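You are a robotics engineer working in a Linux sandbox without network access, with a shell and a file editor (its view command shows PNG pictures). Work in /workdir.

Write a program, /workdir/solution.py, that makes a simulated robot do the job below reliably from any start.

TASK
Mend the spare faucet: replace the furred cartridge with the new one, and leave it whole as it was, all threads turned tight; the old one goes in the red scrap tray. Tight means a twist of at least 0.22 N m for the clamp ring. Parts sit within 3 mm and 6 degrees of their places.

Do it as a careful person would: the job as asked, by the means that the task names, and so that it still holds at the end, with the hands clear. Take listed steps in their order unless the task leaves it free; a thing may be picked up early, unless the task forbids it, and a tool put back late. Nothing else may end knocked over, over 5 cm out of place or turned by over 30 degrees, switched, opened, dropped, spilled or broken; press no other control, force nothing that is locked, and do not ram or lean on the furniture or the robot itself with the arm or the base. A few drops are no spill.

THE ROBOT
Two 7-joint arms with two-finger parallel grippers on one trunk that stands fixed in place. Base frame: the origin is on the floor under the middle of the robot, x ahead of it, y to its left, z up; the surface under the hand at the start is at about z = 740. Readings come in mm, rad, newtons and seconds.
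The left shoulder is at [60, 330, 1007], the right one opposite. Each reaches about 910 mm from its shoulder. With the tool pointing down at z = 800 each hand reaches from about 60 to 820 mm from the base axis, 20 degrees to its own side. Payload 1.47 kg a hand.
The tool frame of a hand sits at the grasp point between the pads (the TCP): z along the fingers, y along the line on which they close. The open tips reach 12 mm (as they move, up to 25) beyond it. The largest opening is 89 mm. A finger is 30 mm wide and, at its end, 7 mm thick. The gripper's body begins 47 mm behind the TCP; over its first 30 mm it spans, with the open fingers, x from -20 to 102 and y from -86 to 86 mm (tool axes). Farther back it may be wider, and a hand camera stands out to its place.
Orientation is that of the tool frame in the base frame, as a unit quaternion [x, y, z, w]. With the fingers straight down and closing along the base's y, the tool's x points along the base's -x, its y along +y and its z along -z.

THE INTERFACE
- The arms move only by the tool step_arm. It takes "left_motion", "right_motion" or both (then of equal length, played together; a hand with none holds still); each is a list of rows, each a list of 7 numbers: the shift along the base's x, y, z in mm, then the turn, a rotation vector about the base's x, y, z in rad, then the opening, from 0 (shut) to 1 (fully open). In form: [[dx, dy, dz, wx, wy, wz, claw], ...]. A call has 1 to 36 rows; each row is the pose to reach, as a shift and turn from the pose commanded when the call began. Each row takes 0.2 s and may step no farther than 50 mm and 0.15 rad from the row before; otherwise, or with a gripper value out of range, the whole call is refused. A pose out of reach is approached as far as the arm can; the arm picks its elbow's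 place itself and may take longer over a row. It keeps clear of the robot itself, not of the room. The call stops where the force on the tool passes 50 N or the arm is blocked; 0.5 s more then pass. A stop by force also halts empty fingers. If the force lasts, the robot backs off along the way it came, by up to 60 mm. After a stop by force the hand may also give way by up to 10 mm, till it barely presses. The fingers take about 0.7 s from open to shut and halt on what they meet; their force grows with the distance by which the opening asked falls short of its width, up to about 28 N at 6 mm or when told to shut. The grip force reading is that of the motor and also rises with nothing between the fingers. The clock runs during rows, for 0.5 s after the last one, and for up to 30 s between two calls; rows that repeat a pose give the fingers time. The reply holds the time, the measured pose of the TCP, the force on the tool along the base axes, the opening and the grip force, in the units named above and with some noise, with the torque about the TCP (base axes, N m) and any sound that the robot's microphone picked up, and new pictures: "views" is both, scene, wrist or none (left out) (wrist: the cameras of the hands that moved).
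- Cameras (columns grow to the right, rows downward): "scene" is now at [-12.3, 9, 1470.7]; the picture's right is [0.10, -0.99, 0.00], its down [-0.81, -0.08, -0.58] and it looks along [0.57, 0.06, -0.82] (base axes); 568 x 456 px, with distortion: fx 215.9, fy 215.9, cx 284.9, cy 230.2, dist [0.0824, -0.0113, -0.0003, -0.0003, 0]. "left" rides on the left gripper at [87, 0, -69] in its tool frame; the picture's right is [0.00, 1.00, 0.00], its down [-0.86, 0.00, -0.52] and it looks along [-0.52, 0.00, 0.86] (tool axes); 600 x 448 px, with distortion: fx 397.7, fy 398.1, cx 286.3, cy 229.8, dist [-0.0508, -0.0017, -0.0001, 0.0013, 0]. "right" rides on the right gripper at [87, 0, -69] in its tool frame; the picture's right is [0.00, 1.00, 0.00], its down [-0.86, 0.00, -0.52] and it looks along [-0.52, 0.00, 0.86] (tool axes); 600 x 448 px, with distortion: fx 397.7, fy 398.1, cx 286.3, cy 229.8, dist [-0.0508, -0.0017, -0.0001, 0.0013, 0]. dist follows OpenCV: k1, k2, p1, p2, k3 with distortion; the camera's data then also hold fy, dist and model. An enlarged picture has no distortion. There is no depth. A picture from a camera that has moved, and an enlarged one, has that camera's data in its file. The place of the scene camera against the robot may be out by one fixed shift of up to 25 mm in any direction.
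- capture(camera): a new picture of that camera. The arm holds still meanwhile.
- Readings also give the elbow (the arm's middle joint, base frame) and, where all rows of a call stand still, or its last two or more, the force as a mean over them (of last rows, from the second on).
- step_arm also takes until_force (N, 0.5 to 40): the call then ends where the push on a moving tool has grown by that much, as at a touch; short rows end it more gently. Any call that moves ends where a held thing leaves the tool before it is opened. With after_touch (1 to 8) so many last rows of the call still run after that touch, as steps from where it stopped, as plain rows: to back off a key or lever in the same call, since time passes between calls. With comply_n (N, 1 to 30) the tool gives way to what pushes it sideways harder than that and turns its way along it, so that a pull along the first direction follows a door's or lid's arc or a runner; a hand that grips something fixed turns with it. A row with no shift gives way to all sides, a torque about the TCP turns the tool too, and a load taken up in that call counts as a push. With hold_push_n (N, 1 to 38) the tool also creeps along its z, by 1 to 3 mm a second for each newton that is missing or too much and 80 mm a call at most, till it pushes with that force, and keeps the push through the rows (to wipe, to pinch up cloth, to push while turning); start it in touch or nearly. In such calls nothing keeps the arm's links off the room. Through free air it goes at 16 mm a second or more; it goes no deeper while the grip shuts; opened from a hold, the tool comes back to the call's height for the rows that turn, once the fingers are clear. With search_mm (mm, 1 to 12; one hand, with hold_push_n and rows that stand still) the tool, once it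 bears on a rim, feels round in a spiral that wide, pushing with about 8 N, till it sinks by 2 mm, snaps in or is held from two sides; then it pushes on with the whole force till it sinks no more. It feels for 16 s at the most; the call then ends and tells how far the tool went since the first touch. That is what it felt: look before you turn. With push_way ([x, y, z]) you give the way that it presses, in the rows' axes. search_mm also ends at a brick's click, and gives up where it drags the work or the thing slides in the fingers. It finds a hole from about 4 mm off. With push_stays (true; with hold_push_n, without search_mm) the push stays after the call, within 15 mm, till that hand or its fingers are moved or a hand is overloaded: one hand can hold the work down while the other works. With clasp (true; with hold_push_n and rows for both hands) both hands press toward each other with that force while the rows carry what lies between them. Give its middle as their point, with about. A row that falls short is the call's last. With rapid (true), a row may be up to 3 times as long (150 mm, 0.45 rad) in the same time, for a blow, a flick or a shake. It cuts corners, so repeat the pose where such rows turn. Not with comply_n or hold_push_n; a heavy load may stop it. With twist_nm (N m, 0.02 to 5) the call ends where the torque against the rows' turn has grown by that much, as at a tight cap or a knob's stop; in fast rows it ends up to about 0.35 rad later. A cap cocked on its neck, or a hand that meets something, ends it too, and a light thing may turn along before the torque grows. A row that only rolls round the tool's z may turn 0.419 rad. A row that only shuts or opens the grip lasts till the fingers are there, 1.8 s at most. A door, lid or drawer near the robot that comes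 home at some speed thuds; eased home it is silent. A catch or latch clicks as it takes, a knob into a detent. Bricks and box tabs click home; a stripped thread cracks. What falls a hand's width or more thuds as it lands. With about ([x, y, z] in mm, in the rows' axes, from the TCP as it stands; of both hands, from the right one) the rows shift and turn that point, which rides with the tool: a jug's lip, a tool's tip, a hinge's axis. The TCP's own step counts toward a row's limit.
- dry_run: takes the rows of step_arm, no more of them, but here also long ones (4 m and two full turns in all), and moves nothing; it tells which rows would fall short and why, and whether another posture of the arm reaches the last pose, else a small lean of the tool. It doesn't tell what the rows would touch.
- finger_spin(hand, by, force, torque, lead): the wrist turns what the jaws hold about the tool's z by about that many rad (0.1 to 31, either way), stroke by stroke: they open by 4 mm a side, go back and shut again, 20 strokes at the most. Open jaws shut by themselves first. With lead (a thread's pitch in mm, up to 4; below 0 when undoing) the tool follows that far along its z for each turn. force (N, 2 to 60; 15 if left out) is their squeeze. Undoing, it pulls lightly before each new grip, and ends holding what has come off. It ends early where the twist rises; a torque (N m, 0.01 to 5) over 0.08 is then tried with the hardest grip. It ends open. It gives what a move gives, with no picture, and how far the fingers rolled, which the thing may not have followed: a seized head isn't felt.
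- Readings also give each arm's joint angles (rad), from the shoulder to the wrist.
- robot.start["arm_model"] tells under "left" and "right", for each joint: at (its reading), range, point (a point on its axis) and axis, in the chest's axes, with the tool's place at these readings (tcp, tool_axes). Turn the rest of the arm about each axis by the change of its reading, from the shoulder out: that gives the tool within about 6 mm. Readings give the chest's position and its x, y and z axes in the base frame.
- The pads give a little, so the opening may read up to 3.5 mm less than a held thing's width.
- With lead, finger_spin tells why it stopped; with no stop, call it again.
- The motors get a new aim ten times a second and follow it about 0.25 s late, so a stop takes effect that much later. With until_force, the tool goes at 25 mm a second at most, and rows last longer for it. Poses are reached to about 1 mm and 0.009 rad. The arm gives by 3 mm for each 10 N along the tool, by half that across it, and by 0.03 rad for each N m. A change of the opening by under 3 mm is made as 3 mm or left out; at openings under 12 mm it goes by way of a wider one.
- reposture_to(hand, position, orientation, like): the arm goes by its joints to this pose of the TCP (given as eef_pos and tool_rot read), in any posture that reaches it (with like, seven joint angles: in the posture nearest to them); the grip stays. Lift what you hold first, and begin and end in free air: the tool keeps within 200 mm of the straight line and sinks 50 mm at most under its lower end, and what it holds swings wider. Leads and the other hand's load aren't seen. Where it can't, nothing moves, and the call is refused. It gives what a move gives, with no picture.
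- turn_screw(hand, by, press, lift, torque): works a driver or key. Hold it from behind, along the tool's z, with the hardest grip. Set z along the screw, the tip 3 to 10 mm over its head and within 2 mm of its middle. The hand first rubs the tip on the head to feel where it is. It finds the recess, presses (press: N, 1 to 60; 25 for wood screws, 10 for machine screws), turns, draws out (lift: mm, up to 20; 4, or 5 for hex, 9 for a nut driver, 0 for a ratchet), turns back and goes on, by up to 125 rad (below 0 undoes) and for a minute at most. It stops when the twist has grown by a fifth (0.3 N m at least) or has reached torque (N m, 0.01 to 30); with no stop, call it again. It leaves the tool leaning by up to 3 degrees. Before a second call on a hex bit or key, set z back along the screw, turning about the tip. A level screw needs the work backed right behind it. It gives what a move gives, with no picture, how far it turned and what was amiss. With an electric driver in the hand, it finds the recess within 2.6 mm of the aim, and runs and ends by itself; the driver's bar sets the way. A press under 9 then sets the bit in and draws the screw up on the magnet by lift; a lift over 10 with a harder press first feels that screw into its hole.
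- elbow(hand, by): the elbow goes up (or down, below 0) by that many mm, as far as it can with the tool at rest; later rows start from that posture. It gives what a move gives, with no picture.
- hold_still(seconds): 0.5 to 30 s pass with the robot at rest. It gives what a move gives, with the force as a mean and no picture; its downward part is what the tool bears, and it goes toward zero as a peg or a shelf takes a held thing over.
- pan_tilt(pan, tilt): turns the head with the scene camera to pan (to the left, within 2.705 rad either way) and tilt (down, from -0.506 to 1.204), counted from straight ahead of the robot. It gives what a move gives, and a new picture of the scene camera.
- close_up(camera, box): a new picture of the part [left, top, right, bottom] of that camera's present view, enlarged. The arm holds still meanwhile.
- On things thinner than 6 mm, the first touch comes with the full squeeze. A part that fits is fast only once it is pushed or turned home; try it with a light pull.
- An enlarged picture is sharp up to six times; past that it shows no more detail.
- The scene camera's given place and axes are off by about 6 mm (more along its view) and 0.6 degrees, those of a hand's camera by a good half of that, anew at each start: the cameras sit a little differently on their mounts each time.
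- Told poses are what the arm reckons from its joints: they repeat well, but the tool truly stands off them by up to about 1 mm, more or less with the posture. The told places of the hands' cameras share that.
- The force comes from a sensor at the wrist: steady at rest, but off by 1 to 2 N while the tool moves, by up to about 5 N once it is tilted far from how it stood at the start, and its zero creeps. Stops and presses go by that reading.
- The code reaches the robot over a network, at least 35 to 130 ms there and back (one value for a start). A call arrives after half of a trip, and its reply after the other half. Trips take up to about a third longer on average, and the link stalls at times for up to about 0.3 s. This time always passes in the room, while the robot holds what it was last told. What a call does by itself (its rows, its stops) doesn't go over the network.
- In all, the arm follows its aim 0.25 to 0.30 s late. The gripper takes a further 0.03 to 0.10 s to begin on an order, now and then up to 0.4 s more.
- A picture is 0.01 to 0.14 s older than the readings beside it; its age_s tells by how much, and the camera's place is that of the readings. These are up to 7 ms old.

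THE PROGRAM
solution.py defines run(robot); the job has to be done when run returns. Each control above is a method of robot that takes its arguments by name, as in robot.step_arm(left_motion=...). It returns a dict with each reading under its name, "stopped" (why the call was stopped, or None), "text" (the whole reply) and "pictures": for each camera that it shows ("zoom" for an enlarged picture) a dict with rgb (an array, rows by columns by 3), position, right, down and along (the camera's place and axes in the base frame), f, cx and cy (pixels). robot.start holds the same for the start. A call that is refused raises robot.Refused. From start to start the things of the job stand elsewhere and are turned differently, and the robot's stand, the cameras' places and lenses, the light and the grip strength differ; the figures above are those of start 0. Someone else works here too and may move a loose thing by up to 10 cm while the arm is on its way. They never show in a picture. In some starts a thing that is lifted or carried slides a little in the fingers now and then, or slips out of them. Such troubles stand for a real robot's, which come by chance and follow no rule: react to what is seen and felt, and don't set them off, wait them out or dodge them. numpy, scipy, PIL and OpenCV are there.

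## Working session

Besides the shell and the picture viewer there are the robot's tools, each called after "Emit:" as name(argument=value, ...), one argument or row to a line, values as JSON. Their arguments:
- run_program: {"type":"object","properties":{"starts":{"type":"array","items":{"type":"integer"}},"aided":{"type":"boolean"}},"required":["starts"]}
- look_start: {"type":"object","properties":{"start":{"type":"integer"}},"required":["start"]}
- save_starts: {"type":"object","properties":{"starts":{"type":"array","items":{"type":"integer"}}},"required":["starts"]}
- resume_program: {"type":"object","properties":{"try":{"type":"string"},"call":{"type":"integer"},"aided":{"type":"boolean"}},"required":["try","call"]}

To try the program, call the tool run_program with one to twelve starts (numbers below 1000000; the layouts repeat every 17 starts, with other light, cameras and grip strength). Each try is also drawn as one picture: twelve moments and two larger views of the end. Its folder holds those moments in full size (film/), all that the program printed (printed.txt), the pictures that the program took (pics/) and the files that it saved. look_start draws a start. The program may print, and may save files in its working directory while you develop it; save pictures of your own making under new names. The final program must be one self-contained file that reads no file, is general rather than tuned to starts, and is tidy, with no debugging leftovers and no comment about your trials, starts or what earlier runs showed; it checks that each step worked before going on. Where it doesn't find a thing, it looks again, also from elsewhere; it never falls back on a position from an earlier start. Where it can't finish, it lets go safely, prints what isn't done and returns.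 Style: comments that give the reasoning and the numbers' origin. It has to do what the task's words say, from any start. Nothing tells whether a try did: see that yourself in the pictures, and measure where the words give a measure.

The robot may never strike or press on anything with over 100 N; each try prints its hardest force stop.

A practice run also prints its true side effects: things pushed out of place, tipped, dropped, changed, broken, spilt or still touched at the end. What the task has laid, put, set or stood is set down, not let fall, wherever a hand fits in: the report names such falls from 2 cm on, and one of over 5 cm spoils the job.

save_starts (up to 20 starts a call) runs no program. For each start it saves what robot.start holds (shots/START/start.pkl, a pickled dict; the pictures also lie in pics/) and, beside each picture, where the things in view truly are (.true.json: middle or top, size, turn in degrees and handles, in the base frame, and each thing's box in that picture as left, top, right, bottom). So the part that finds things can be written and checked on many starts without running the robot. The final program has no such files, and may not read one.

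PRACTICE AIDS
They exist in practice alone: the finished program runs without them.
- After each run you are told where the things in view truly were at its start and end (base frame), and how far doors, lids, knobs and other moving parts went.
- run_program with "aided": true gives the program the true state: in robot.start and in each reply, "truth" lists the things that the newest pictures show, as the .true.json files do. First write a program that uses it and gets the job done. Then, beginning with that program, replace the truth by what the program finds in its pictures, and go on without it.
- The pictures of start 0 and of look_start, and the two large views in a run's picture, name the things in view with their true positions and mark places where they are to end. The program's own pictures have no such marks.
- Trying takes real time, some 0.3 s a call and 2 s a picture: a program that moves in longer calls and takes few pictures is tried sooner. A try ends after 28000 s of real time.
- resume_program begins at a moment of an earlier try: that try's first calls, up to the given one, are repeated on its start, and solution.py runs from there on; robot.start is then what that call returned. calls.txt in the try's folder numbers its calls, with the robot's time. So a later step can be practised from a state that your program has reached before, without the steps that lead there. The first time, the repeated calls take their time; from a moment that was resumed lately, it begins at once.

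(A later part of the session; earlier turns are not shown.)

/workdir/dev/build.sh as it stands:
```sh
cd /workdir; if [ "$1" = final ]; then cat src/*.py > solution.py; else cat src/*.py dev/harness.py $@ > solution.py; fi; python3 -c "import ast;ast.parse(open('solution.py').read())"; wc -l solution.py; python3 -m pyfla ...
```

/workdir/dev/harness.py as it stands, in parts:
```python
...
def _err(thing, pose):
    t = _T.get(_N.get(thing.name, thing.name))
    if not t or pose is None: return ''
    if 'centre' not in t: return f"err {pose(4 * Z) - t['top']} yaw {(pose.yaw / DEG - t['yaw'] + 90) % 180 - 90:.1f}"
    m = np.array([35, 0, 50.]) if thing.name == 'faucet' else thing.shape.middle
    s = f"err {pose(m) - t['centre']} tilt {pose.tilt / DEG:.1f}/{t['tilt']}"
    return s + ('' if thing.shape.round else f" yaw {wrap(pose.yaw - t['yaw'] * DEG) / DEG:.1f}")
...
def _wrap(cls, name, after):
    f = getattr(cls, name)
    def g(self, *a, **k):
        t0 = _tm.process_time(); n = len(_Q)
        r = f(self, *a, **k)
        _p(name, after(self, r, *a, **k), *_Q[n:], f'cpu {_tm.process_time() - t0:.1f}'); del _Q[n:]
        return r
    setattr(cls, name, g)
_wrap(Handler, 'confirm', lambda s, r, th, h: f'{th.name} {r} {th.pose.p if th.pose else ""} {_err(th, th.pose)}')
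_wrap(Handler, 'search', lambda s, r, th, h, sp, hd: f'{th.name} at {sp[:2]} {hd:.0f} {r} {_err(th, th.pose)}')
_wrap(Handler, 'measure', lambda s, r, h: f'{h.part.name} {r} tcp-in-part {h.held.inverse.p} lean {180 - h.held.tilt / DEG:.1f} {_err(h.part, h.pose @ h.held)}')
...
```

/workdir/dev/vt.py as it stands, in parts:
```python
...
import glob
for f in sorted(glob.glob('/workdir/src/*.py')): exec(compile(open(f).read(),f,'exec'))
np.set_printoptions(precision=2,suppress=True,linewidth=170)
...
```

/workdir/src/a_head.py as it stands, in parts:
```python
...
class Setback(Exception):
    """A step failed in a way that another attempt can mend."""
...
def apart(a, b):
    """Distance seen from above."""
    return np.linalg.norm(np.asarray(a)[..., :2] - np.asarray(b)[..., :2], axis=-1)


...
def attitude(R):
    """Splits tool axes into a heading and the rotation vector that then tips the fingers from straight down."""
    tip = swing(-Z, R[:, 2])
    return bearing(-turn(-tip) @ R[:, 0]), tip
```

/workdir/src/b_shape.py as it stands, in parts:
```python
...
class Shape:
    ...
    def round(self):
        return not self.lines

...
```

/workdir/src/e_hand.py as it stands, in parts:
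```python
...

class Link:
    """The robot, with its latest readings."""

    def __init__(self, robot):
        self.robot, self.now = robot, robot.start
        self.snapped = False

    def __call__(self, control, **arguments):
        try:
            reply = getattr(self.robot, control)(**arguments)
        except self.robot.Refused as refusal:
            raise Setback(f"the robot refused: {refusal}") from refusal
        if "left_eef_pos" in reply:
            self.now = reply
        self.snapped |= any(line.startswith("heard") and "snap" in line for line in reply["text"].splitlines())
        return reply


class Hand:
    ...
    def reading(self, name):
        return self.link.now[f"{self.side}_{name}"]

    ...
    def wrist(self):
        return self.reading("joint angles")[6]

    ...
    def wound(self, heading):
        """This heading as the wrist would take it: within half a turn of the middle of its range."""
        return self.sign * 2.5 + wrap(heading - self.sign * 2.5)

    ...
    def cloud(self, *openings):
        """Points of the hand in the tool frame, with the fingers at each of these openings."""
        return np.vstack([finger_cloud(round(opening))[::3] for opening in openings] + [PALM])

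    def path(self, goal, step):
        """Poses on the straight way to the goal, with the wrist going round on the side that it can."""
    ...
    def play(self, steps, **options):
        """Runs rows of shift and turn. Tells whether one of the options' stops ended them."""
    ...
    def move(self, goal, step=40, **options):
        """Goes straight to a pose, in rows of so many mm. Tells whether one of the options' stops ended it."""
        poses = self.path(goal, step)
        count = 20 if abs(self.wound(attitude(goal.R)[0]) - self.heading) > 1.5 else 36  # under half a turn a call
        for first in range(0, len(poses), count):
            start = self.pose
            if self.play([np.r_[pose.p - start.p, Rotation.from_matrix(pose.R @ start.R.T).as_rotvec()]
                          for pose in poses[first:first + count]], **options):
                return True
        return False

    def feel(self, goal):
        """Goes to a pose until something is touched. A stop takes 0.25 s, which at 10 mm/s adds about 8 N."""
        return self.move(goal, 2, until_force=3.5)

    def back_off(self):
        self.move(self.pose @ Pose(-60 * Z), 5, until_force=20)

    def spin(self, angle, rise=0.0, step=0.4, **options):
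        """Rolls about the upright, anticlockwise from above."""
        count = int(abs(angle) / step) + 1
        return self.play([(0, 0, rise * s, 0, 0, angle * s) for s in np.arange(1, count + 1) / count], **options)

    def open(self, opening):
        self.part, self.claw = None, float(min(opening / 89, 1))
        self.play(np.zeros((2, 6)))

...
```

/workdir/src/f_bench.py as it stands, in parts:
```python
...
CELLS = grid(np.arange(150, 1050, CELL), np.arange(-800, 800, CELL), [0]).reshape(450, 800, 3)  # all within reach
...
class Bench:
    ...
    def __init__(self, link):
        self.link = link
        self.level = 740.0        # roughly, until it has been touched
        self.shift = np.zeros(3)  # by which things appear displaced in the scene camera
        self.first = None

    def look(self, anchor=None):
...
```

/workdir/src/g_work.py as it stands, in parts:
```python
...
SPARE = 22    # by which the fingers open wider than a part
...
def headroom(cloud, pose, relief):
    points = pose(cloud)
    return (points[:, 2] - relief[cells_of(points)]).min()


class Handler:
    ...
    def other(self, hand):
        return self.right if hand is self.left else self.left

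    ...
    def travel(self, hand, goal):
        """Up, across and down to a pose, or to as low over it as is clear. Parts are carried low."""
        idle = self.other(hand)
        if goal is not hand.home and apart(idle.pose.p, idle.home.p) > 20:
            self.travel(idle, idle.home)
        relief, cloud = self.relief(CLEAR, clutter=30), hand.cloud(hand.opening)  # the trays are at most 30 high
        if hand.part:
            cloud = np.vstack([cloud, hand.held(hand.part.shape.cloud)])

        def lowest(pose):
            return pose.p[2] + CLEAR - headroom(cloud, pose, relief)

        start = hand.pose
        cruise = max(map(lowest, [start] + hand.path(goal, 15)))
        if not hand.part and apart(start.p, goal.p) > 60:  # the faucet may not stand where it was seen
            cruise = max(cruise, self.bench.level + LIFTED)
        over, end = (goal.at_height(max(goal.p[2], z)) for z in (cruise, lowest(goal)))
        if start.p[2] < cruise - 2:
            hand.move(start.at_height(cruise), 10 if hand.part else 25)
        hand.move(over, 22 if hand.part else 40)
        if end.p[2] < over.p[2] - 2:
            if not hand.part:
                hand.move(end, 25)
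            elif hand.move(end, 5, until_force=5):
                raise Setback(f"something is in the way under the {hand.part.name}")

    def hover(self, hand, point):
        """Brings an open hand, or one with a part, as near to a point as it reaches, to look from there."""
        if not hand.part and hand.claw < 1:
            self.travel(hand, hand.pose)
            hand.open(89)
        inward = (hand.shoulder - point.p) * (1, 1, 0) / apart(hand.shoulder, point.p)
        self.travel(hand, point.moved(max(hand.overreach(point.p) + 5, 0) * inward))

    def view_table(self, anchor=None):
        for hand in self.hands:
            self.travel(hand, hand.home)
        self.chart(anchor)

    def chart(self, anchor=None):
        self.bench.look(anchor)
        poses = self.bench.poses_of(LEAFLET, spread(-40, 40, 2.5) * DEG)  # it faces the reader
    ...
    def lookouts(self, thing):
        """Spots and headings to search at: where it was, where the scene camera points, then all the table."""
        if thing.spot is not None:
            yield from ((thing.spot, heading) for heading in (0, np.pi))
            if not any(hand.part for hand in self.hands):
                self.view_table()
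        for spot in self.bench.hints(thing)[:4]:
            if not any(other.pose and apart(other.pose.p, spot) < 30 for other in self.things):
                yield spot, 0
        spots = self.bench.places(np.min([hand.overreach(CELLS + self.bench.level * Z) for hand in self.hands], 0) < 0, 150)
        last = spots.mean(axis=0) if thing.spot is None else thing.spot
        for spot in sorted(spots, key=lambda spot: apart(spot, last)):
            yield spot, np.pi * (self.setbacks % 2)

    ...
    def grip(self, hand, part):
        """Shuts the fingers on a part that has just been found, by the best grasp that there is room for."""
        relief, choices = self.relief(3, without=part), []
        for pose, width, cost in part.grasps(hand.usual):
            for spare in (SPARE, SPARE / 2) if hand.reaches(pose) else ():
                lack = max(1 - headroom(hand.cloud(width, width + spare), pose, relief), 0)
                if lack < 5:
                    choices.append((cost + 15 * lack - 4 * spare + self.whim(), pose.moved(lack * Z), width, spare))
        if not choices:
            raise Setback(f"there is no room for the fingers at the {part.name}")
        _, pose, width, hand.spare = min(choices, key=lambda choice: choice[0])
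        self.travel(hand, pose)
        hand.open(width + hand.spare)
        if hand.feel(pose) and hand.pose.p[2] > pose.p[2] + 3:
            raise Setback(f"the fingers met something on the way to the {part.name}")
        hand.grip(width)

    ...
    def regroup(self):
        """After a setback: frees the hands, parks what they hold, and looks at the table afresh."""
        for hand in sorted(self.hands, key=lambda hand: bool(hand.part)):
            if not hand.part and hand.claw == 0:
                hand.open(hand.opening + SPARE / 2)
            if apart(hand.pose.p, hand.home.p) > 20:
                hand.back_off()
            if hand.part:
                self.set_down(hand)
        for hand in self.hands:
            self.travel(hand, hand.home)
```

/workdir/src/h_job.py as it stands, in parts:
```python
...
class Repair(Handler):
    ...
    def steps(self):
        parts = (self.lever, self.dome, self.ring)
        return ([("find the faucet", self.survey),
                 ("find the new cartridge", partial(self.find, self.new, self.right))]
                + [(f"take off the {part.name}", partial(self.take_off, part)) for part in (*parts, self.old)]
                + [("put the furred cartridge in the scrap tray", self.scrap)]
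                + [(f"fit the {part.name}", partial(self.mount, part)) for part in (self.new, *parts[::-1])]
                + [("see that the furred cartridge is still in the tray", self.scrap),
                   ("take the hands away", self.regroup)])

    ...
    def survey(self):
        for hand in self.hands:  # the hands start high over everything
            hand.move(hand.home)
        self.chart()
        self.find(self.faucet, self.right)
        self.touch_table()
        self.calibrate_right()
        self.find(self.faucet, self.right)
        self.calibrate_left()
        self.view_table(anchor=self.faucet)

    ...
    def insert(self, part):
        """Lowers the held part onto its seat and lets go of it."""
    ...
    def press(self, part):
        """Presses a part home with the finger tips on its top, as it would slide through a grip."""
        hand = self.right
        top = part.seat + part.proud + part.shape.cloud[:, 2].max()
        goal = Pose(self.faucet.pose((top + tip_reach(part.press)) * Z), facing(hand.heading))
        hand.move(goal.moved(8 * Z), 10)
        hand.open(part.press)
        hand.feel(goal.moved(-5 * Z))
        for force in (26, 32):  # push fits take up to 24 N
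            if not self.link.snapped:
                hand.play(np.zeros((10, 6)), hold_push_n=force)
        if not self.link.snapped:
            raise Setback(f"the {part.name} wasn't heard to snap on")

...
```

```bash
cd /workdir; cat > dev/ed.py <<'EOF'
def edit(name, *pairs):
    p='/workdir/src/'+name+'.py' if '/' not in name else name; s=open(p).read()
    for a,b in zip(pairs[::2],pairs[1::2]):
        assert s.count(a)==1,(s.count(a),a)
        s=s.replace(a,b)
    open(p,'w').write(s)
EOF
python3 - <<'EOF'
import sys; sys.path.insert(0,'dev')
from ed import edit
s=open('src/e_hand.py').read()
i=s.index('        poses = self.path(goal, step)\n'); j=s.index('    def feel(')
edit('e_hand', s[i:j], '''        while True:
            start, poses = self.pose, self.path(goal, step)
            count = 20 if abs(self.wound(attitude(goal.R)[0]) - self.heading) > 1.5 else 36  # under half a turn a call
            if self.play([np.r_[pose.p - start.p, Rotation.from_matrix(pose.R @ start.R.T).as_rotvec()]
                          for pose in poses[:count]], **options):
                return True
            if np.linalg.norm(self.pose.p - poses[:count][-1].p) > 10:
                raise Setback(f"the {self.side} arm falls short")
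            if len(poses) <= count:
                return False

''',
'''    def spin(self, angle''','''    def straighten(self):
        """Over many moves the elbow drifts outward, toward a posture in which the first joint runs out."""
        if abs(self.reading("joint angles")[2] - POSTURE[2]) > 0.35:
            self.link("reposture_to", hand=self.side, position=self.reading("eef_pos"),
                      orientation=self.reading("tool_rot"), like=POSTURE)

    def spin(self, angle''',
'''class Link:''','''POSTURE = [0.0, -0.65, -0.3, 2.2, -0.2, 1.55, -1.8]  # of an arm at home, with the elbow up


class Link:''')
edit('f_bench','''        self.first = None
''','''        self.first = None         # the picture that later ones are compared with
        self.free = self.table = np.zeros(CELLS.shape[:2], bool)
''')
edit('g_work','''        idle = self.other(hand)
        if goal is not hand.home and apart(idle.pose.p, idle.home.p) > 20:
            self.travel(idle, idle.home)
''','''        if goal is not hand.home:
            self.go_home(self.other(hand))
''',
'''    def hover(self, hand, point):''','''    def go_home(self, *hands):
        for hand in hands:
            if apart(hand.pose.p, hand.home.p) > 20:
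                self.travel(hand, hand.home)
                hand.straighten()

    def hover(self, hand, point):''',
'''    def view_table(self, anchor=None):
        for hand in self.hands:
            self.travel(hand, hand.home)
        self.chart(anchor)

    def chart(self, anchor=None):
''','''    def view_table(self, anchor=None):
        self.go_home(*self.hands)
''',
'''                lack = max(1 - headroom(hand.cloud(width, width + spare), pose, relief), 0)
''','''                lack = max(2 - headroom(hand.cloud(width + SPARE / 2, width + spare), pose, relief), 0)
''',
'''        for hand in self.hands:
            self.travel(hand, hand.home)
''','''        self.view_table()
''')
edit('h_job','''        for hand in self.hands:  # the hands start high over everything
            hand.move(hand.home)
        self.chart()
''','''        self.view_table()
''',
'''("take the hands away", self.regroup)''','''("take the hands away", partial(self.go_home, *self.hands))''',
'''        if not self.link.snapped:
            raise Setback(f"the {part.name} wasn't''','''        hand.back_off()
        if not self.link.snapped:
            raise Setback(f"the {part.name} wasn't''')
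edit('dev/harness.py','''{_err(th, th.pose)}')
_wrap(Handler, 'search\'''','''{_err(th, th.pose)} q {np.round(h.reading("joint angles")[:3], 1)}')
_wrap(Handler, 'search\'''')
EOF
bash dev/build.sh
```

```text
1476 solution.py
```

Emit:
run_program(
  starts=[4,7,11,12,14,16],
  aided=true,
)

```text
start 4: the program ran to its end; ended at 262 s after 129 calls; force stops 0; side effects: none; picture: runs/023_start4/film.png
truly, at the start (base frame, mm): spare faucet middle [609.0, -63.0, 790.0], turned -83.0 degrees; new cartridge middle [542.0, -270.0, 783.0], turned -98.0 degrees; dome cover middle [604.0, -28.0, 844.0], turned -83.0 degrees; faucet lever middle [608.0, -61.0, 878.0], turned -83.0 degrees; scrap tray top [583.0, 308.0, 744.0], turned -89.0 degrees; red scrap tray middle [583.0, 308.0, 755.0], turned -89.0 degrees; white parts tray middle [546.0, -311.0, 747.0], turned -98.0 degrees
truly, at the end (base frame, mm): spare faucet middle [609.0, -63.0, 790.0], turned -83.0 degrees; new cartridge middle [542.0, -270.0, 783.0], turned -98.0 degrees; dome cover middle [604.0, -28.0, 844.0], turned -83.0 degrees; faucet lever middle [493.0, 252.0, 755.0], turned 84.0 degrees; furred cartridge middle [604.0, -28.0, 845.0], turned -83.0 degrees; scrap tray top [583.0, 308.0, 744.0], turned -90.0 degrees; faucet leaflet middle [885.0, -52.0, 873.0], turned -105.0 degrees; white parts tray middle [546.0, -311.0, 747.0], turned -98.0 degrees
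Setback: the lever slipped out of the fingers
Setback: the right arm falls short
Setback: the right arm falls short
Setback: the right arm falls short
Setback: the right arm falls short
Setback: the right arm falls short
Setback: the right arm falls short
Setback: the right arm falls short
Setback: the right arm falls short
Setback: the right arm falls short
Setback: the right arm falls short
Setback: the right arm falls short
Setback: the right arm falls short
Setback: the right arm falls short
Setback: the right arm falls short
Not done: take off the dome cover; take off the clamp ring; take off the furred cartridge; put the furred cartridge in the scrap tray; fit the new cartridge; fit the clamp ring; fit the dome cover; fit the lever; see that the furred cartridge is still in the tray; take the hands away

start 7: the program ran to its end; ended at 1014 s after 554 calls; force stops 0; side effects: none; picture: runs/023_start7/film.png
truly, at the start (base frame, mm): spare faucet middle [479.0, -39.0, 790.0], turned -95.0 degrees; new cartridge middle [475.0, -272.0, 783.0], turned -101.0 degrees; dome cover middle [482.0, -4.0, 844.0], turned -95.0 degrees; faucet lever middle [479.0, -37.0, 878.0], turned -95.0 degrees; scrap tray top [533.0, 299.0, 744.0], turned -95.0 degrees; white parts tray middle [477.0, -314.0, 747.0], turned -101.0 degrees
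truly, at the end (base frame, mm): spare faucet middle [479.0, -39.0, 790.0], turned -95.0 degrees; new cartridge middle [481.0, -4.0, 845.0], turned -101.0 degrees; clamp ring middle [482.0, -4.0, 838.0], turned -180.0 degrees; dome cover middle [482.0, -4.0, 844.0], turned -97.0 degrees; faucet lever middle [479.0, -37.0, 878.0], turned -95.0 degrees; furred cartridge middle [534.0, 299.0, 783.0], turned -97.0 degrees; scrap tray top [533.0, 299.0, 744.0], turned -95.0 degrees; white parts tray middle [477.0, -314.0, 747.0], turned -101.0 degrees; red scrap tray middle [533.0, 299.0, 755.0], turned -95.0 degrees
Setback: the right arm falls short
Setback: the right arm falls short
Setback: the right arm falls short
Setback: the right arm falls short
Setback: the right arm falls short
Setback: the right arm falls short
Setback: the right arm falls short
Not done: fit the lever; see that the furred cartridge is still in the tray; take the hands away

start 11: the program ran to its end; ended at 319 s after 155 calls; force stops 0; side effects: none; picture: runs/023_start11/film.png
truly, at the start (base frame, mm): spare faucet middle [631.0, -7.0, 790.0], turned -89.0 degrees; new cartridge middle [595.0, -218.0, 783.0], turned -103.0 degrees; dome cover middle [631.0, 28.0, 844.0], turned -89.0 degrees; faucet lever middle [631.0, -5.0, 878.0], turned -89.0 degrees; scrap tray top [619.0, 360.0, 744.0], turned -81.0 degrees; red scrap tray middle [619.0, 360.0, 755.0], turned -81.0 degrees; white parts tray middle [595.0, -259.0, 747.0], turned -103.0 degrees
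truly, at the end (base frame, mm): spare faucet middle [631.0, -7.0, 790.0], turned -89.0 degrees; new cartridge middle [595.0, -218.0, 783.0], turned -103.0 degrees; clamp ring middle [578.0, 113.0, 748.0], turned -114.0 degrees; dome cover middle [470.0, 71.0, 755.0], turned -89.0 degrees; faucet lever middle [500.0, 171.0, 754.0], turned -89.0 degrees; furred cartridge middle [631.0, 28.0, 845.0], turned -89.0 degrees; scrap tray top [619.0, 360.0, 744.0], turned -81.0 degrees; red scrap tray middle [619.0, 360.0, 755.0], turned -81.0 degrees; faucet leaflet middle [936.0, 65.0, 873.0], turned -76.0 degrees; white parts tray middle [595.0, -259.0, 747.0], turned -103.0 degrees
Setback: the right arm falls short
Setback: the right arm falls short
Setback: the right arm falls short
Setback: the right arm falls short
Setback: the right arm falls short
Setback: the right arm falls short
Setback: the right arm falls short
Setback: the right arm falls short
Setback: the right arm falls short
Setback: the right arm falls short
Setback: the right arm falls short
Setback: the right arm falls short
Setback: the right arm falls short
Setback: the right arm falls short
Not done: take off the clamp ring; take off the furred cartridge; put the furred cartridge in the scrap tray; fit the new cartridge; fit the clamp ring; fit the dome cover; fit the lever; see that the furred cartridge is still in the tray; take the hands away

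start 12: the program ran to its end; ended at 873 s after 475 calls; force stops 0; side effects: none; picture: runs/023_start12/film.png
truly, at the start (base frame, mm): spare faucet middle [616.0, -164.0, 790.0], turned -91.0 degrees; new cartridge middle [609.0, -381.0, 783.0], turned -127.0 degrees; dome cover middle [617.0, -129.0, 844.0], turned -91.0 degrees; faucet lever middle [616.0, -162.0, 878.0], turned -91.0 degrees; scrap tray top [571.0, 192.0, 744.0], turned -89.0 degrees
truly, at the end (base frame, mm): spare faucet middle [615.0, -163.0, 790.0], turned -91.0 degrees; new cartridge middle [616.0, -129.0, 845.0], turned -126.0 degrees; clamp ring middle [616.0, -128.0, 838.0], turned -121.0 degrees; dome cover middle [616.0, -128.0, 844.0], turned -135.0 degrees; faucet lever middle [490.0, -12.0, 754.0], turned -89.0 degrees; furred cartridge middle [572.0, 189.0, 783.0], turned -92.0 degrees; scrap tray top [571.0, 192.0, 744.0], turned -89.0 degrees; white parts tray middle [593.0, -419.0, 747.0], turned -127.0 degrees
Setback: the right arm falls short
Setback: the right arm falls short
Setback: the right arm falls short
Setback: the right arm falls short
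Setback: the right arm falls short
Setback: the right arm falls short
Setback: the right arm falls short
Not done: fit the dome cover; fit the lever; see that the furred cartridge is still in the tray; take the hands away

start 14: the program ran to its end; ended at 1132 s after 607 calls; force stops 0; side effects: none; picture: runs/023_start14/film.png
truly, at the start (base frame, mm): spare faucet middle [605.0, -43.0, 790.0], turned -89.0 degrees; new cartridge middle [617.0, -303.0, 783.0], turned -81.0 degrees; dome cover middle [605.0, -8.0, 844.0], turned -89.0 degrees; faucet lever middle [605.0, -41.0, 878.0], turned -89.0 degrees; scrap tray top [572.0, 290.0, 744.0], turned -88.0 degrees; red scrap tray middle [572.0, 290.0, 755.0], turned -88.0 degrees
truly, at the end (base frame, mm): spare faucet middle [603.0, -43.0, 790.0], turned -88.0 degrees; new cartridge middle [602.0, -7.0, 845.0], turned -81.0 degrees; clamp ring middle [602.0, -8.0, 838.0], turned -137.0 degrees; dome cover middle [602.0, -8.0, 844.0], turned -90.0 degrees; faucet lever middle [604.0, -41.0, 878.0], turned -87.0 degrees; furred cartridge middle [571.0, 290.0, 783.0], turned -89.0 degrees; scrap tray top [572.0, 290.0, 744.0], turned -88.0 degrees
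Setback: the right arm falls short
Setback: the right arm falls short
Setback: the right arm falls short
Setback: the right arm falls short
Setback: the right arm falls short
Setback: the right arm falls short
Setback: the right arm falls short
Setback: the right arm falls short
Setback: the right arm falls short
Not done: fit the lever; see that the furred cartridge is still in the tray; take the hands away

start 16: the program ran to its end; ended at 1344 s after 718 calls; force stops 0; side effects: none; picture: runs/023_start16/film.png
truly, at the start (base frame, mm): spare faucet middle [453.0, -99.0, 790.0], turned -104.0 degrees; new cartridge middle [395.0, -355.0, 783.0], turned -84.0 degrees; dome cover middle [461.0, -65.0, 844.0], turned -104.0 degrees; faucet lever middle [453.0, -97.0, 878.0], turned -104.0 degrees; scrap tray top [489.0, 258.0, 744.0], turned -106.0 degrees; white parts tray middle [409.0, -394.0, 747.0], turned -84.0 degrees; red scrap tray middle [489.0, 258.0, 755.0], turned -106.0 degrees
truly, at the end (base frame, mm): spare faucet middle [452.0, -99.0, 790.0], turned -103.0 degrees; new cartridge middle [460.0, -65.0, 845.0], turned -82.0 degrees; clamp ring middle [460.0, -64.0, 838.0], turned -170.0 degrees; dome cover middle [460.0, -64.0, 844.0], turned 76.0 degrees; faucet lever middle [452.0, -97.0, 878.0], turned -103.0 degrees; furred cartridge middle [487.0, 256.0, 783.0], turned -103.0 degrees; scrap tray top [489.0, 258.0, 744.0], turned -106.0 degrees; white parts tray middle [409.0, -394.0, 747.0], turned -84.0 degrees; red scrap tray middle [489.0, 258.0, 755.0], turned -106.0 degrees
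Setback: the right arm falls short
Setback: the right arm falls short
Setback: the right arm falls short
Setback: the right arm falls short
Setback: the right arm falls short
Setback: the right arm falls short
Setback: the right arm falls short
Setback: the right arm falls short
Setback: the right arm falls short
Setback: the right arm falls short
Setback: the right arm falls short
Setback: the right arm falls short
Setback: the right arm falls short
Not done: fit the lever; see that the furred cartridge is still in the tray; take the hands away
```

```bash
cd /workdir; for d in runs/023_*; do echo == $d; grep -E '\*\*\*|STOP|reach|EXC|Error|inspect|insert|False|END|search_|touch|calib' $d/log.txt | cut -c1-170; done
```

```text
== runs/023_start11
[37] touch_table 740.45 at [499.6 160.6 764.6] F [-0.1, -0.1, 0.5] cpu 0.0
[55] calibrate_right [-0.8 -3.5 -3. ] 0.71/361 0.75/392 0.67/356 0.67/352 cpu 0.9
[75] calibrate_left [ 1.2 -1.8 -2.5] 0.75/400 cpu 0.2
[235]     step_arm ['right hand out of reach, approached as far as the arm can: row 9 (row 9: the arm is stretched; short by 6.0 mm and 0.052 rad)']
[235] *** Setback: the right arm falls short
[239]     step_arm ['right hand out of reach, approached as far as the arm can: row 3 (row 3: the arm is stretched; short by 6.0 mm and 0.0 rad)']
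[239] *** Setback: the right arm falls short
[242]     step_arm ['right hand out of reach, approached as far as the arm can: row 2 (row 2: the arm is stretched; short by 5.0 mm and 0.0 rad)']
[242] *** Setback: the right arm falls short
[246]     step_arm ['right hand out of reach, approached as far as the arm can: row 3 (row 3: the arm is stretched; short by 5.0 mm and 0.0 rad)']
[246] *** Setback: the right arm falls short
[250]     step_arm ['right hand out of reach, approached as far as the arm can: row 2 (row 2: the arm is stretched; short by 6.0 mm and 0.0 rad)']
[250] *** Setback: the right arm falls short
[254]     step_arm ['right hand out of reach, approached as far as the arm can: row 4 (row 4: the arm is stretched; short by 6.0 mm and 0.0 rad)']
[254] *** Setback: the right arm falls short
[258]     step_arm ['right hand out of reach, approached as far as the arm can: row 2 (row 2: the arm is stretched; short by 5.0 mm and 0.0 rad)']
[258] *** Setback: the right arm falls short
[259]     step_arm ['right hand out of reach, approached as far as the arm can: row 2 (row 2: the arm is stretched; short by 5.0 mm and 0.0 rad)']
[259] *** Setback: the right arm falls short
[263]     step_arm ['right hand out of reach, approached as far as the arm can: row 3 (row 3: the arm is stretched; short by 6.0 mm and 0.0 rad)']
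[263] *** Setback: the right arm falls short
[267]     step_arm ['right hand out of reach, approached as far as the arm can: row 2 (row 2: the arm is stretched; short by 5.0 mm and 0.0 rad)']
[267] *** Setback: the right arm falls short
[270]     step_arm ['right hand out of reach, approached as far as the arm can: row 2 (row 2: the arm is stretched; short by 6.0 mm and 0.0 rad)']
[270] *** Setback: the right arm falls short
[274]     step_arm ['right hand out of reach, approached as far as the arm can: row 3 (row 3: the arm is stretched; short by 6.0 mm and 0.0 rad)']
[274] *** Setback: the right arm falls short
[278]     step_arm ['right hand out of reach, approached as far as the arm can: row 2 (row 2: the arm is stretched; short by 5.0 mm and 0.0 rad)']
[278] *** Setback: the right arm falls short
[282]     step_arm ['right hand out of reach, approached as far as the arm can: row 2 (row 2: the arm is stretched; short by 5.0 mm and 0.0 rad)']
[282] *** Setback: the right arm falls short
[319] *** Not done: take off the clamp ring; take off the furred cartridge; put the furred cartridge in the scrap tray; fit the new cartridge; fit the clamp ring; fit the
[319] END cpu 23.466752514
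== runs/023_start12
[36] touch_table 740.13 at [460.8 -39.7 764.4] F [0.0, 0.2, 0.1] cpu 0.0
[52] calibrate_right [-4.  -0.7  0.2] 0.78/362 0.75/398 0.76/321 0.73/394 cpu 0.8
[68] calibrate_left [-4.7 -0.4 -0.6] 0.65/397 cpu 0.2
[344] insert new cartridge off seat [ 0.3 -0.1 -0. ] cpu 0.4
[350] inspect new cartridge off [-0.5 -0.1  1.5] tilt 0.2 yaw -0.1 cpu 0.3
[385] insert clamp ring off seat [0.1 0.2 4.2] cpu 0.4
[455] inspect clamp ring off [-1.2 -0.   1.4] tilt 0.6 yaw -0.1 cpu 0.4
[490] insert dome cover off seat [ 0.1 -0.2  1.3] cpu 0.6
[500] *** Setback: the right arm falls short
[551] insert dome cover off seat [-0.   0.2  1. ] cpu 0.6
[561] *** Setback: the right arm falls short
[610] insert dome cover off seat [ 0.1 -0.   1.3] cpu 0.5
[621] *** Setback: the right arm falls short
[671] insert dome cover off seat [-0.4 -0.2  1. ] cpu 0.5
[681] *** Setback: the right arm falls short
[734] insert dome cover off seat [0.5 0.3 1.6] cpu 0.5
[744] *** Setback: the right arm falls short
[794] insert dome cover off seat [ 0.2 -0.1  1.9] cpu 0.5
[805] *** Setback: the right arm falls short
[855] insert dome cover off seat [0.3 0.1 1.4] cpu 0.6
[865] *** Setback: the right arm falls short
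[873] *** Not done: fit the dome cover; fit the lever; see that the furred cartridge is still in the tray; take the hands away
[873] END cpu 56.634841282
== runs/023_start14
[38] touch_table 740.82 at [460.4 100.4 765. ] F [-0.2, -0.1, 0.4] cpu 0.0
[54] calibrate_right [0.7 0.1 3.5] 0.78/361 0.76/394 0.75/308 0.77/364 cpu 0.9
[71] calibrate_left [ 2.7  1.5 -4. ] 0.63/419 cpu 0.2
[362]    STOP stopped in row 3 (right hand): it sank and bears again, or is held from two sides; the commanded pose is now the measured one
[364] insert new cartridge off seat [-1.2 -0.5  1. ] cpu 0.4
[369] inspect new cartridge off [-0.8  0.2  1.8] tilt 0.4 yaw -0.2 cpu 0.3
[414]    STOP stopped in row 3 (right hand): it sank and bears again, or is held from two sides; the commanded pose is now the measured one
[415] insert clamp ring off seat [-0.5 -1.   5.1] cpu 0.5
[482] inspect clamp ring off [ 0.5 -1.2 -1. ] tilt 1.5 yaw -0.3 cpu 0.4
[524]    STOP stopped in row 3 (right hand): it sank and bears again, or is held from two sides; the commanded pose is now the measured one
[526] insert dome cover off seat [-1.3 -1.5  2.9] cpu 0.8
[536] *** Setback: the right arm falls short
[586] insert dome cover off seat [-0.6 -0.3  3. ] cpu 0.5
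[597] *** Setback: the right arm falls short
[643] insert dome cover off seat [-0.8 -0.3  3. ] cpu 0.6
[658] inspect dome cover off [-0.3 -0.5  1.6] tilt 0.6 yaw -0.1 cpu 0.4
[707] insert lever off seat [-2.1 -1.7  2.4] cpu 1.1
[708] *** Setback: the right arm falls short
[746] insert lever off seat [-0.1 -0.2  1.1] cpu 1.1
[757] *** Setback: the right arm falls short
[805]    STOP stopped in row 3 (right hand): it sank and bears again, or is held from two sides; the commanded pose is now the measured one
[806] insert lever off seat [-2.  -0.8  0.5] cpu 1.1
[816] *** Setback: the right arm falls short
[942] insert lever off seat [-0.7 -0.1  1.1] cpu 1.0
[953] *** Setback: the right arm falls short
[994]    STOP stopped in row 3 (right hand): it sank and bears again, or is held from two sides; the commanded pose is now the measured one
[995] insert lever off seat [-1.4  0.1  2.8] cpu 0.9
[1005] *** Setback: the right arm falls short
[1063] insert lever off seat [-2.3 -0.5  0.6] cpu 0.8
[1073] *** Setback: the right arm falls short
[1113] insert lever off seat [-0.6 -0.3  0.6] cpu 1.1
[1124] *** Setback: the right arm falls short
[1132] *** Not done: fit the lever; see that the furred cartridge is still in the tray; take the hands away
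[1132] END cpu 70.935378333
== runs/023_start16
[38] touch_table 740.13 at [289.9  20.3 764.1] F [-0.3, -0.5, 1.1] cpu 0.0
[54] calibrate_right [4.1 0.5 8.6] 0.61/404 0.68/403 0.70/308 0.72/360 cpu 0.9
[70] calibrate_left [0.7 4.5 4.8] 0.62/411 cpu 0.3
[352] insert new cartridge off seat [ 0.3 -0.6  0.1] cpu 0.4
[358] inspect new cartridge off [-0.3 -0.1  1.3] tilt 0.3 yaw 0.0 cpu 0.3
[392] insert clamp ring off seat [-0.  -0.4  4.4] cpu 0.4
[459] inspect clamp ring off [-1.4 -0.1  1.5] tilt 0.7 yaw -0.0 cpu 0.4
[492] insert dome cover off seat [-0.4 -0.6  2.3] cpu 0.6
[503] *** Setback: the right arm falls short
[560]    STOP stopped in row 3 (right hand): it sank and bears again, or is held from two sides; the commanded pose is now the measured one
[561] insert dome cover off seat [-0.  -0.6  2.6] cpu 0.6
[572] *** Setback: the right arm falls short
[621] insert dome cover off seat [-0.3  0.3  1.6] cpu 0.5
[631] *** Setback: the right arm falls short
[680] insert dome cover off seat [-0.1  0.2  2. ] cpu 0.6
[691] *** Setback: the right arm falls short
[739] insert dome cover off seat [0.2 0.2 1.9] cpu 0.6
[750] *** Setback: the right arm falls short
[800] insert dome cover off seat [-0.2 -0.4  2.4] cpu 0.6
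[810] *** Setback: the right arm falls short
[877] insert dome cover off seat [-0.  -0.6  2. ] cpu 0.6
[891] inspect dome cover off [-0.2  0.2  1.3] tilt 0.3 yaw 0.0 cpu 0.4
[940] insert lever off seat [-0.6 -0.1  1.7] cpu 1.0
[950] *** Setback: the right arm falls short
[991] insert lever off seat [-0.2  0.2  1.9] cpu 0.9
[1002] *** Setback: the right arm falls short
[1042] insert lever off seat [-0.2  0.1  1.4] cpu 0.8
[1052] *** Setback: the right arm falls short
[1094] insert lever off seat [-0.6 -0.   1.2] cpu 1.1
[1104] *** Setback: the right arm falls short
[1143] insert lever off seat [-0.8  0.4  2. ] cpu 1.0
[1153] *** Setback: the right arm falls short
[1195] insert lever off seat [-0.2  0.2  1.5] cpu 1.1
[1206] *** Setback: the right arm falls short
[1324] insert lever off seat [0.2 0.  1.7] cpu 1.1
[1335] *** Setback: the right arm falls short
[1344] *** Not done: fit the lever; see that the furred cartridge is still in the tray; take the hands away
[1344] END cpu 91.825583194
== runs/023_start4
[36] touch_table 740.03 at [499.8 120.4 764.3] F [0.4, -0.1, 0.1] cpu 0.0
[52] calibrate_right [-0.2  2.9 -2.8] 0.83/402 0.76/394 0.76/310 0.71/378 cpu 0.9
[68] calibrate_left [-2.8  1.1 -0.4] 0.74/365 cpu 0.2
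[102]    STOP stopped in row 7 (right hand): the held thing left the tool; the commanded pose is now the measured one
[102] *** Setback: the lever slipped out of the fingers
[124] search lever at [536.  43.] 0 False  0.29/398!c0.00 0.31/396!c0.00 0.25/396!c0.00 cpu 9.4
[140] search lever at [536.  43.] 3 False  0.34/292!c0.19 0.34/220!c0.00 cpu 8.0
[164] search lever at [488.7 246.1] 0 False  0.46/396!c0.30 0.31/395!c0.08 cpu 8.8
[188] confirm lever False   q [0.3 1.  0. ] 0.25/268!c0.03 cpu 0.1
[207]     step_arm ['right hand out of reach, approached as far as the arm can: row 20 (row 20: the arm is stretched; short by 3.0 mm and 0.07 rad)']
[208]     step_arm ['right hand out of reach, approached as far as the arm can: row 2 (row 2: the arm is stretched; short by 3.0 mm and 0.052 rad)']
[211]     step_arm ['right hand out of reach, approached as far as the arm can: row 4 (row 4: the arm is stretched; short by 20.0 mm and 0.0 rad)']
[211] *** Setback: the right arm falls short
[215]     step_arm ['right hand out of reach, approached as far as the arm can: row 3 (row 3: the arm is stretched; short by 6.0 mm and 0.0 rad)']
[215] *** Setback: the right arm falls short
[219]     step_arm ['right hand out of reach, approached as far as the arm can: row 3 (row 3: the arm is stretched; short by 6.0 mm and 0.0 rad)']
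[219] *** Setback: the right arm falls short
[222]     step_arm ['right hand out of reach, approached as far as the arm can: row 2 (row 2: the arm is stretched; short by 5.0 mm and 0.0 rad)']
[222] *** Setback: the right arm falls short
[226]     step_arm ['right hand out of reach, approached as far as the arm can: row 4 (row 4: the arm is stretched; short by 6.0 mm and 0.0 rad)']
[226] *** Setback: the right arm falls short
[230]     step_arm ['right hand out of reach, approached as far as the arm can: row 2 (row 2: the arm is stretched; short by 5.0 mm and 0.0 rad)']
[230] *** Setback: the right arm falls short
[233]     step_arm ['right hand out of reach, approached as far as the arm can: row 2 (row 2: the arm is stretched; short by 5.0 mm and 0.0 rad)']
[233] *** Setback: the right arm falls short
[234]     step_arm ['right hand out of reach, approached as far as the arm can: row 2 (row 2: the arm is stretched; short by 6.0 mm and 0.0 rad)']
[234] *** Setback: the right arm falls short
[238]     step_arm ['right hand out of reach, approached as far as the arm can: row 3 (row 3: the arm is stretched; short by 6.0 mm and 0.0 rad)']
[238] *** Setback: the right arm falls short
[241]     step_arm ['right hand out of reach, approached as far as the arm can: row 2 (row 2: the arm is stretched; short by 5.0 mm and 0.0 rad)']
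[241] *** Setback: the right arm falls short
[245]     step_arm ['right hand out of reach, approached as far as the arm can: row 2 (row 2: the arm is stretched; short by 5.0 mm and 0.0 rad)']
[245] *** Setback: the right arm falls short
[249]     step_arm ['right hand out of reach, approached as far as the arm can: row 3 (row 3: the arm is stretched; short by 6.0 mm and 0.0 rad)']
[249] *** Setback: the right arm falls short
[252]     step_arm ['right hand out of reach, approached as far as the arm can: row 2 (row 2: the arm is stretched; short by 4.0 mm and 0.0 rad)']
[252] *** Setback: the right arm falls short
[256]     step_arm ['right hand out of reach, approached as far as the arm can: row 2 (row 2: the arm is stretched; short by 6.0 mm and 0.0 rad)']
[256] *** Setback: the right arm falls short
[262]     step_arm ['right hand out of reach, approached as far as the arm can: row 2 (row 2: the arm is stretched; short by 6.0 mm and 0.0 rad)']
[262] *** Not done: take off the dome cover; take off the clamp ring; take off the furred cartridge; put the furred cartridge in the scrap tray; fit the new cartridge; fi
[262] END cpu 68.572579003
== runs/023_start7
[39] touch_table 740.34 at [370.2 140.5 764.4] F [-0.1, -0.2, 0.8] cpu 0.0
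[56] calibrate_right [0.2 3.6 0.5] 0.76/402 0.69/404 0.71/307 0.77/355 cpu 0.8
[73] calibrate_left [-0.8 -0.5  3.7] 0.75/394 cpu 0.2
[327] confirm scrap tray False   q [ 0.6  0.2 -0.6] 0.71/326 0.88/326 0.70/326 0.87/326 cpu 0.5
[332] confirm scrap tray False   q [ 0.6  0.2 -0.5] 0.70/326 0.70/326 0.70/326 0.88/326 cpu 0.5
[385] insert new cartridge off seat [-0.1  0.1  0.3] cpu 0.6
[390] inspect new cartridge off [-1.2 -0.3  1.6] tilt 0.3 yaw -0.0 cpu 0.3
[426] insert clamp ring off seat [0.2 0.8 4.8] cpu 0.4
[495] inspect clamp ring off [-0.6  0.1  2.2] tilt 0.4 yaw -0.1 cpu 0.4
[532] insert dome cover off seat [0.2 0.  1.7] cpu 0.5
[546] inspect dome cover off [0.6 0.3 1.7] tilt 0.1 yaw -0.1 cpu 0.4
[592] insert lever off seat [0.5 0.4 2.2] cpu 1.1
[603] *** Setback: the right arm falls short
[647] insert lever off seat [ 0.7 -0.2  2.1] cpu 1.1
[657] *** Setback: the right arm falls short
[700] insert lever off seat [0.3 0.3 1.8] cpu 1.0
[711] *** Setback: the right arm falls short
[788] insert lever off seat [-0.1  0.4  1.7] cpu 1.1
[799] *** Setback: the right arm falls short
[841] insert lever off seat [0.7 0.1 2.6] cpu 1.1
[852] *** Setback: the right arm falls short
[941] insert lever off seat [0.2 0.2 1.9] cpu 1.0
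[951] *** Setback: the right arm falls short
[995] insert lever off seat [0.3 0.6 2.2] cpu 0.9
[1006] *** Setback: the right arm falls short
[1014] *** Not done: fit the lever; see that the furred cartridge is still in the tray; take the hands away
[1014] END cpu 70.524346465
```

```bash
cd /workdir; wc -l src/*.py dev/*.py; cat dev/build.sh; ls runs | tail -20
```

```text
   114 src/a_head.py
   154 src/b_shape.py
   197 src/d_view.py
   275 src/e_hand.py
    80 src/f_bench.py
   316 src/g_work.py
   258 src/h_job.py
   100 dev/c1.py
    13 dev/data.py
    21 dev/e1.py
    21 dev/e10.py
    46 dev/e11.py
    26 dev/e12.py
    19 dev/e13.py
    13 dev/e2.py
    13 dev/e3.py
     7 dev/e4.py
    21 dev/e5.py
    17 dev/e6.py
    26 dev/e7.py
    20 dev/e8.py
    20 dev/e9.py
     6 dev/ed.py
    19 dev/h1.py
    64 dev/h2.py
    82 dev/harness.py
    60 dev/lib0.py
    12 dev/mont.py
    18 dev/ov.py
    12 dev/t1.py
    19 dev/t10.py
    18 dev/t11.py
    23 dev/t12.py
    16 dev/t2.py
    40 dev/t3.py
    36 dev/t4.py
    25 dev/t5.py
    22 dev/t6.py
     6 dev/t7.py
    13 dev/t8.py
     4 dev/t9.py
    23 dev/top.py
    22 dev/vt.py
    23 dev/x1.py
  2340 total
cd /workdir; if [ "$1" = final ]; then cat src/*.py > solution.py; else cat src/*.py dev/harness.py $@ > solution.py; fi; python3 -c "import ast;ast.parse(open('solution.py').read())"; wc -l solution.py; python3 -m pyflakes solution.py 2>/dev/null | head
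017_start13
017_start15
018_start0
018_start10
018_start13
018_start2
018_start5
018_start6
018_start8
018_start9
019_start6
020_start10
021_start4
022_start4
023_start11
023_start12
023_start14
023_start16
023_start4
023_start7
```

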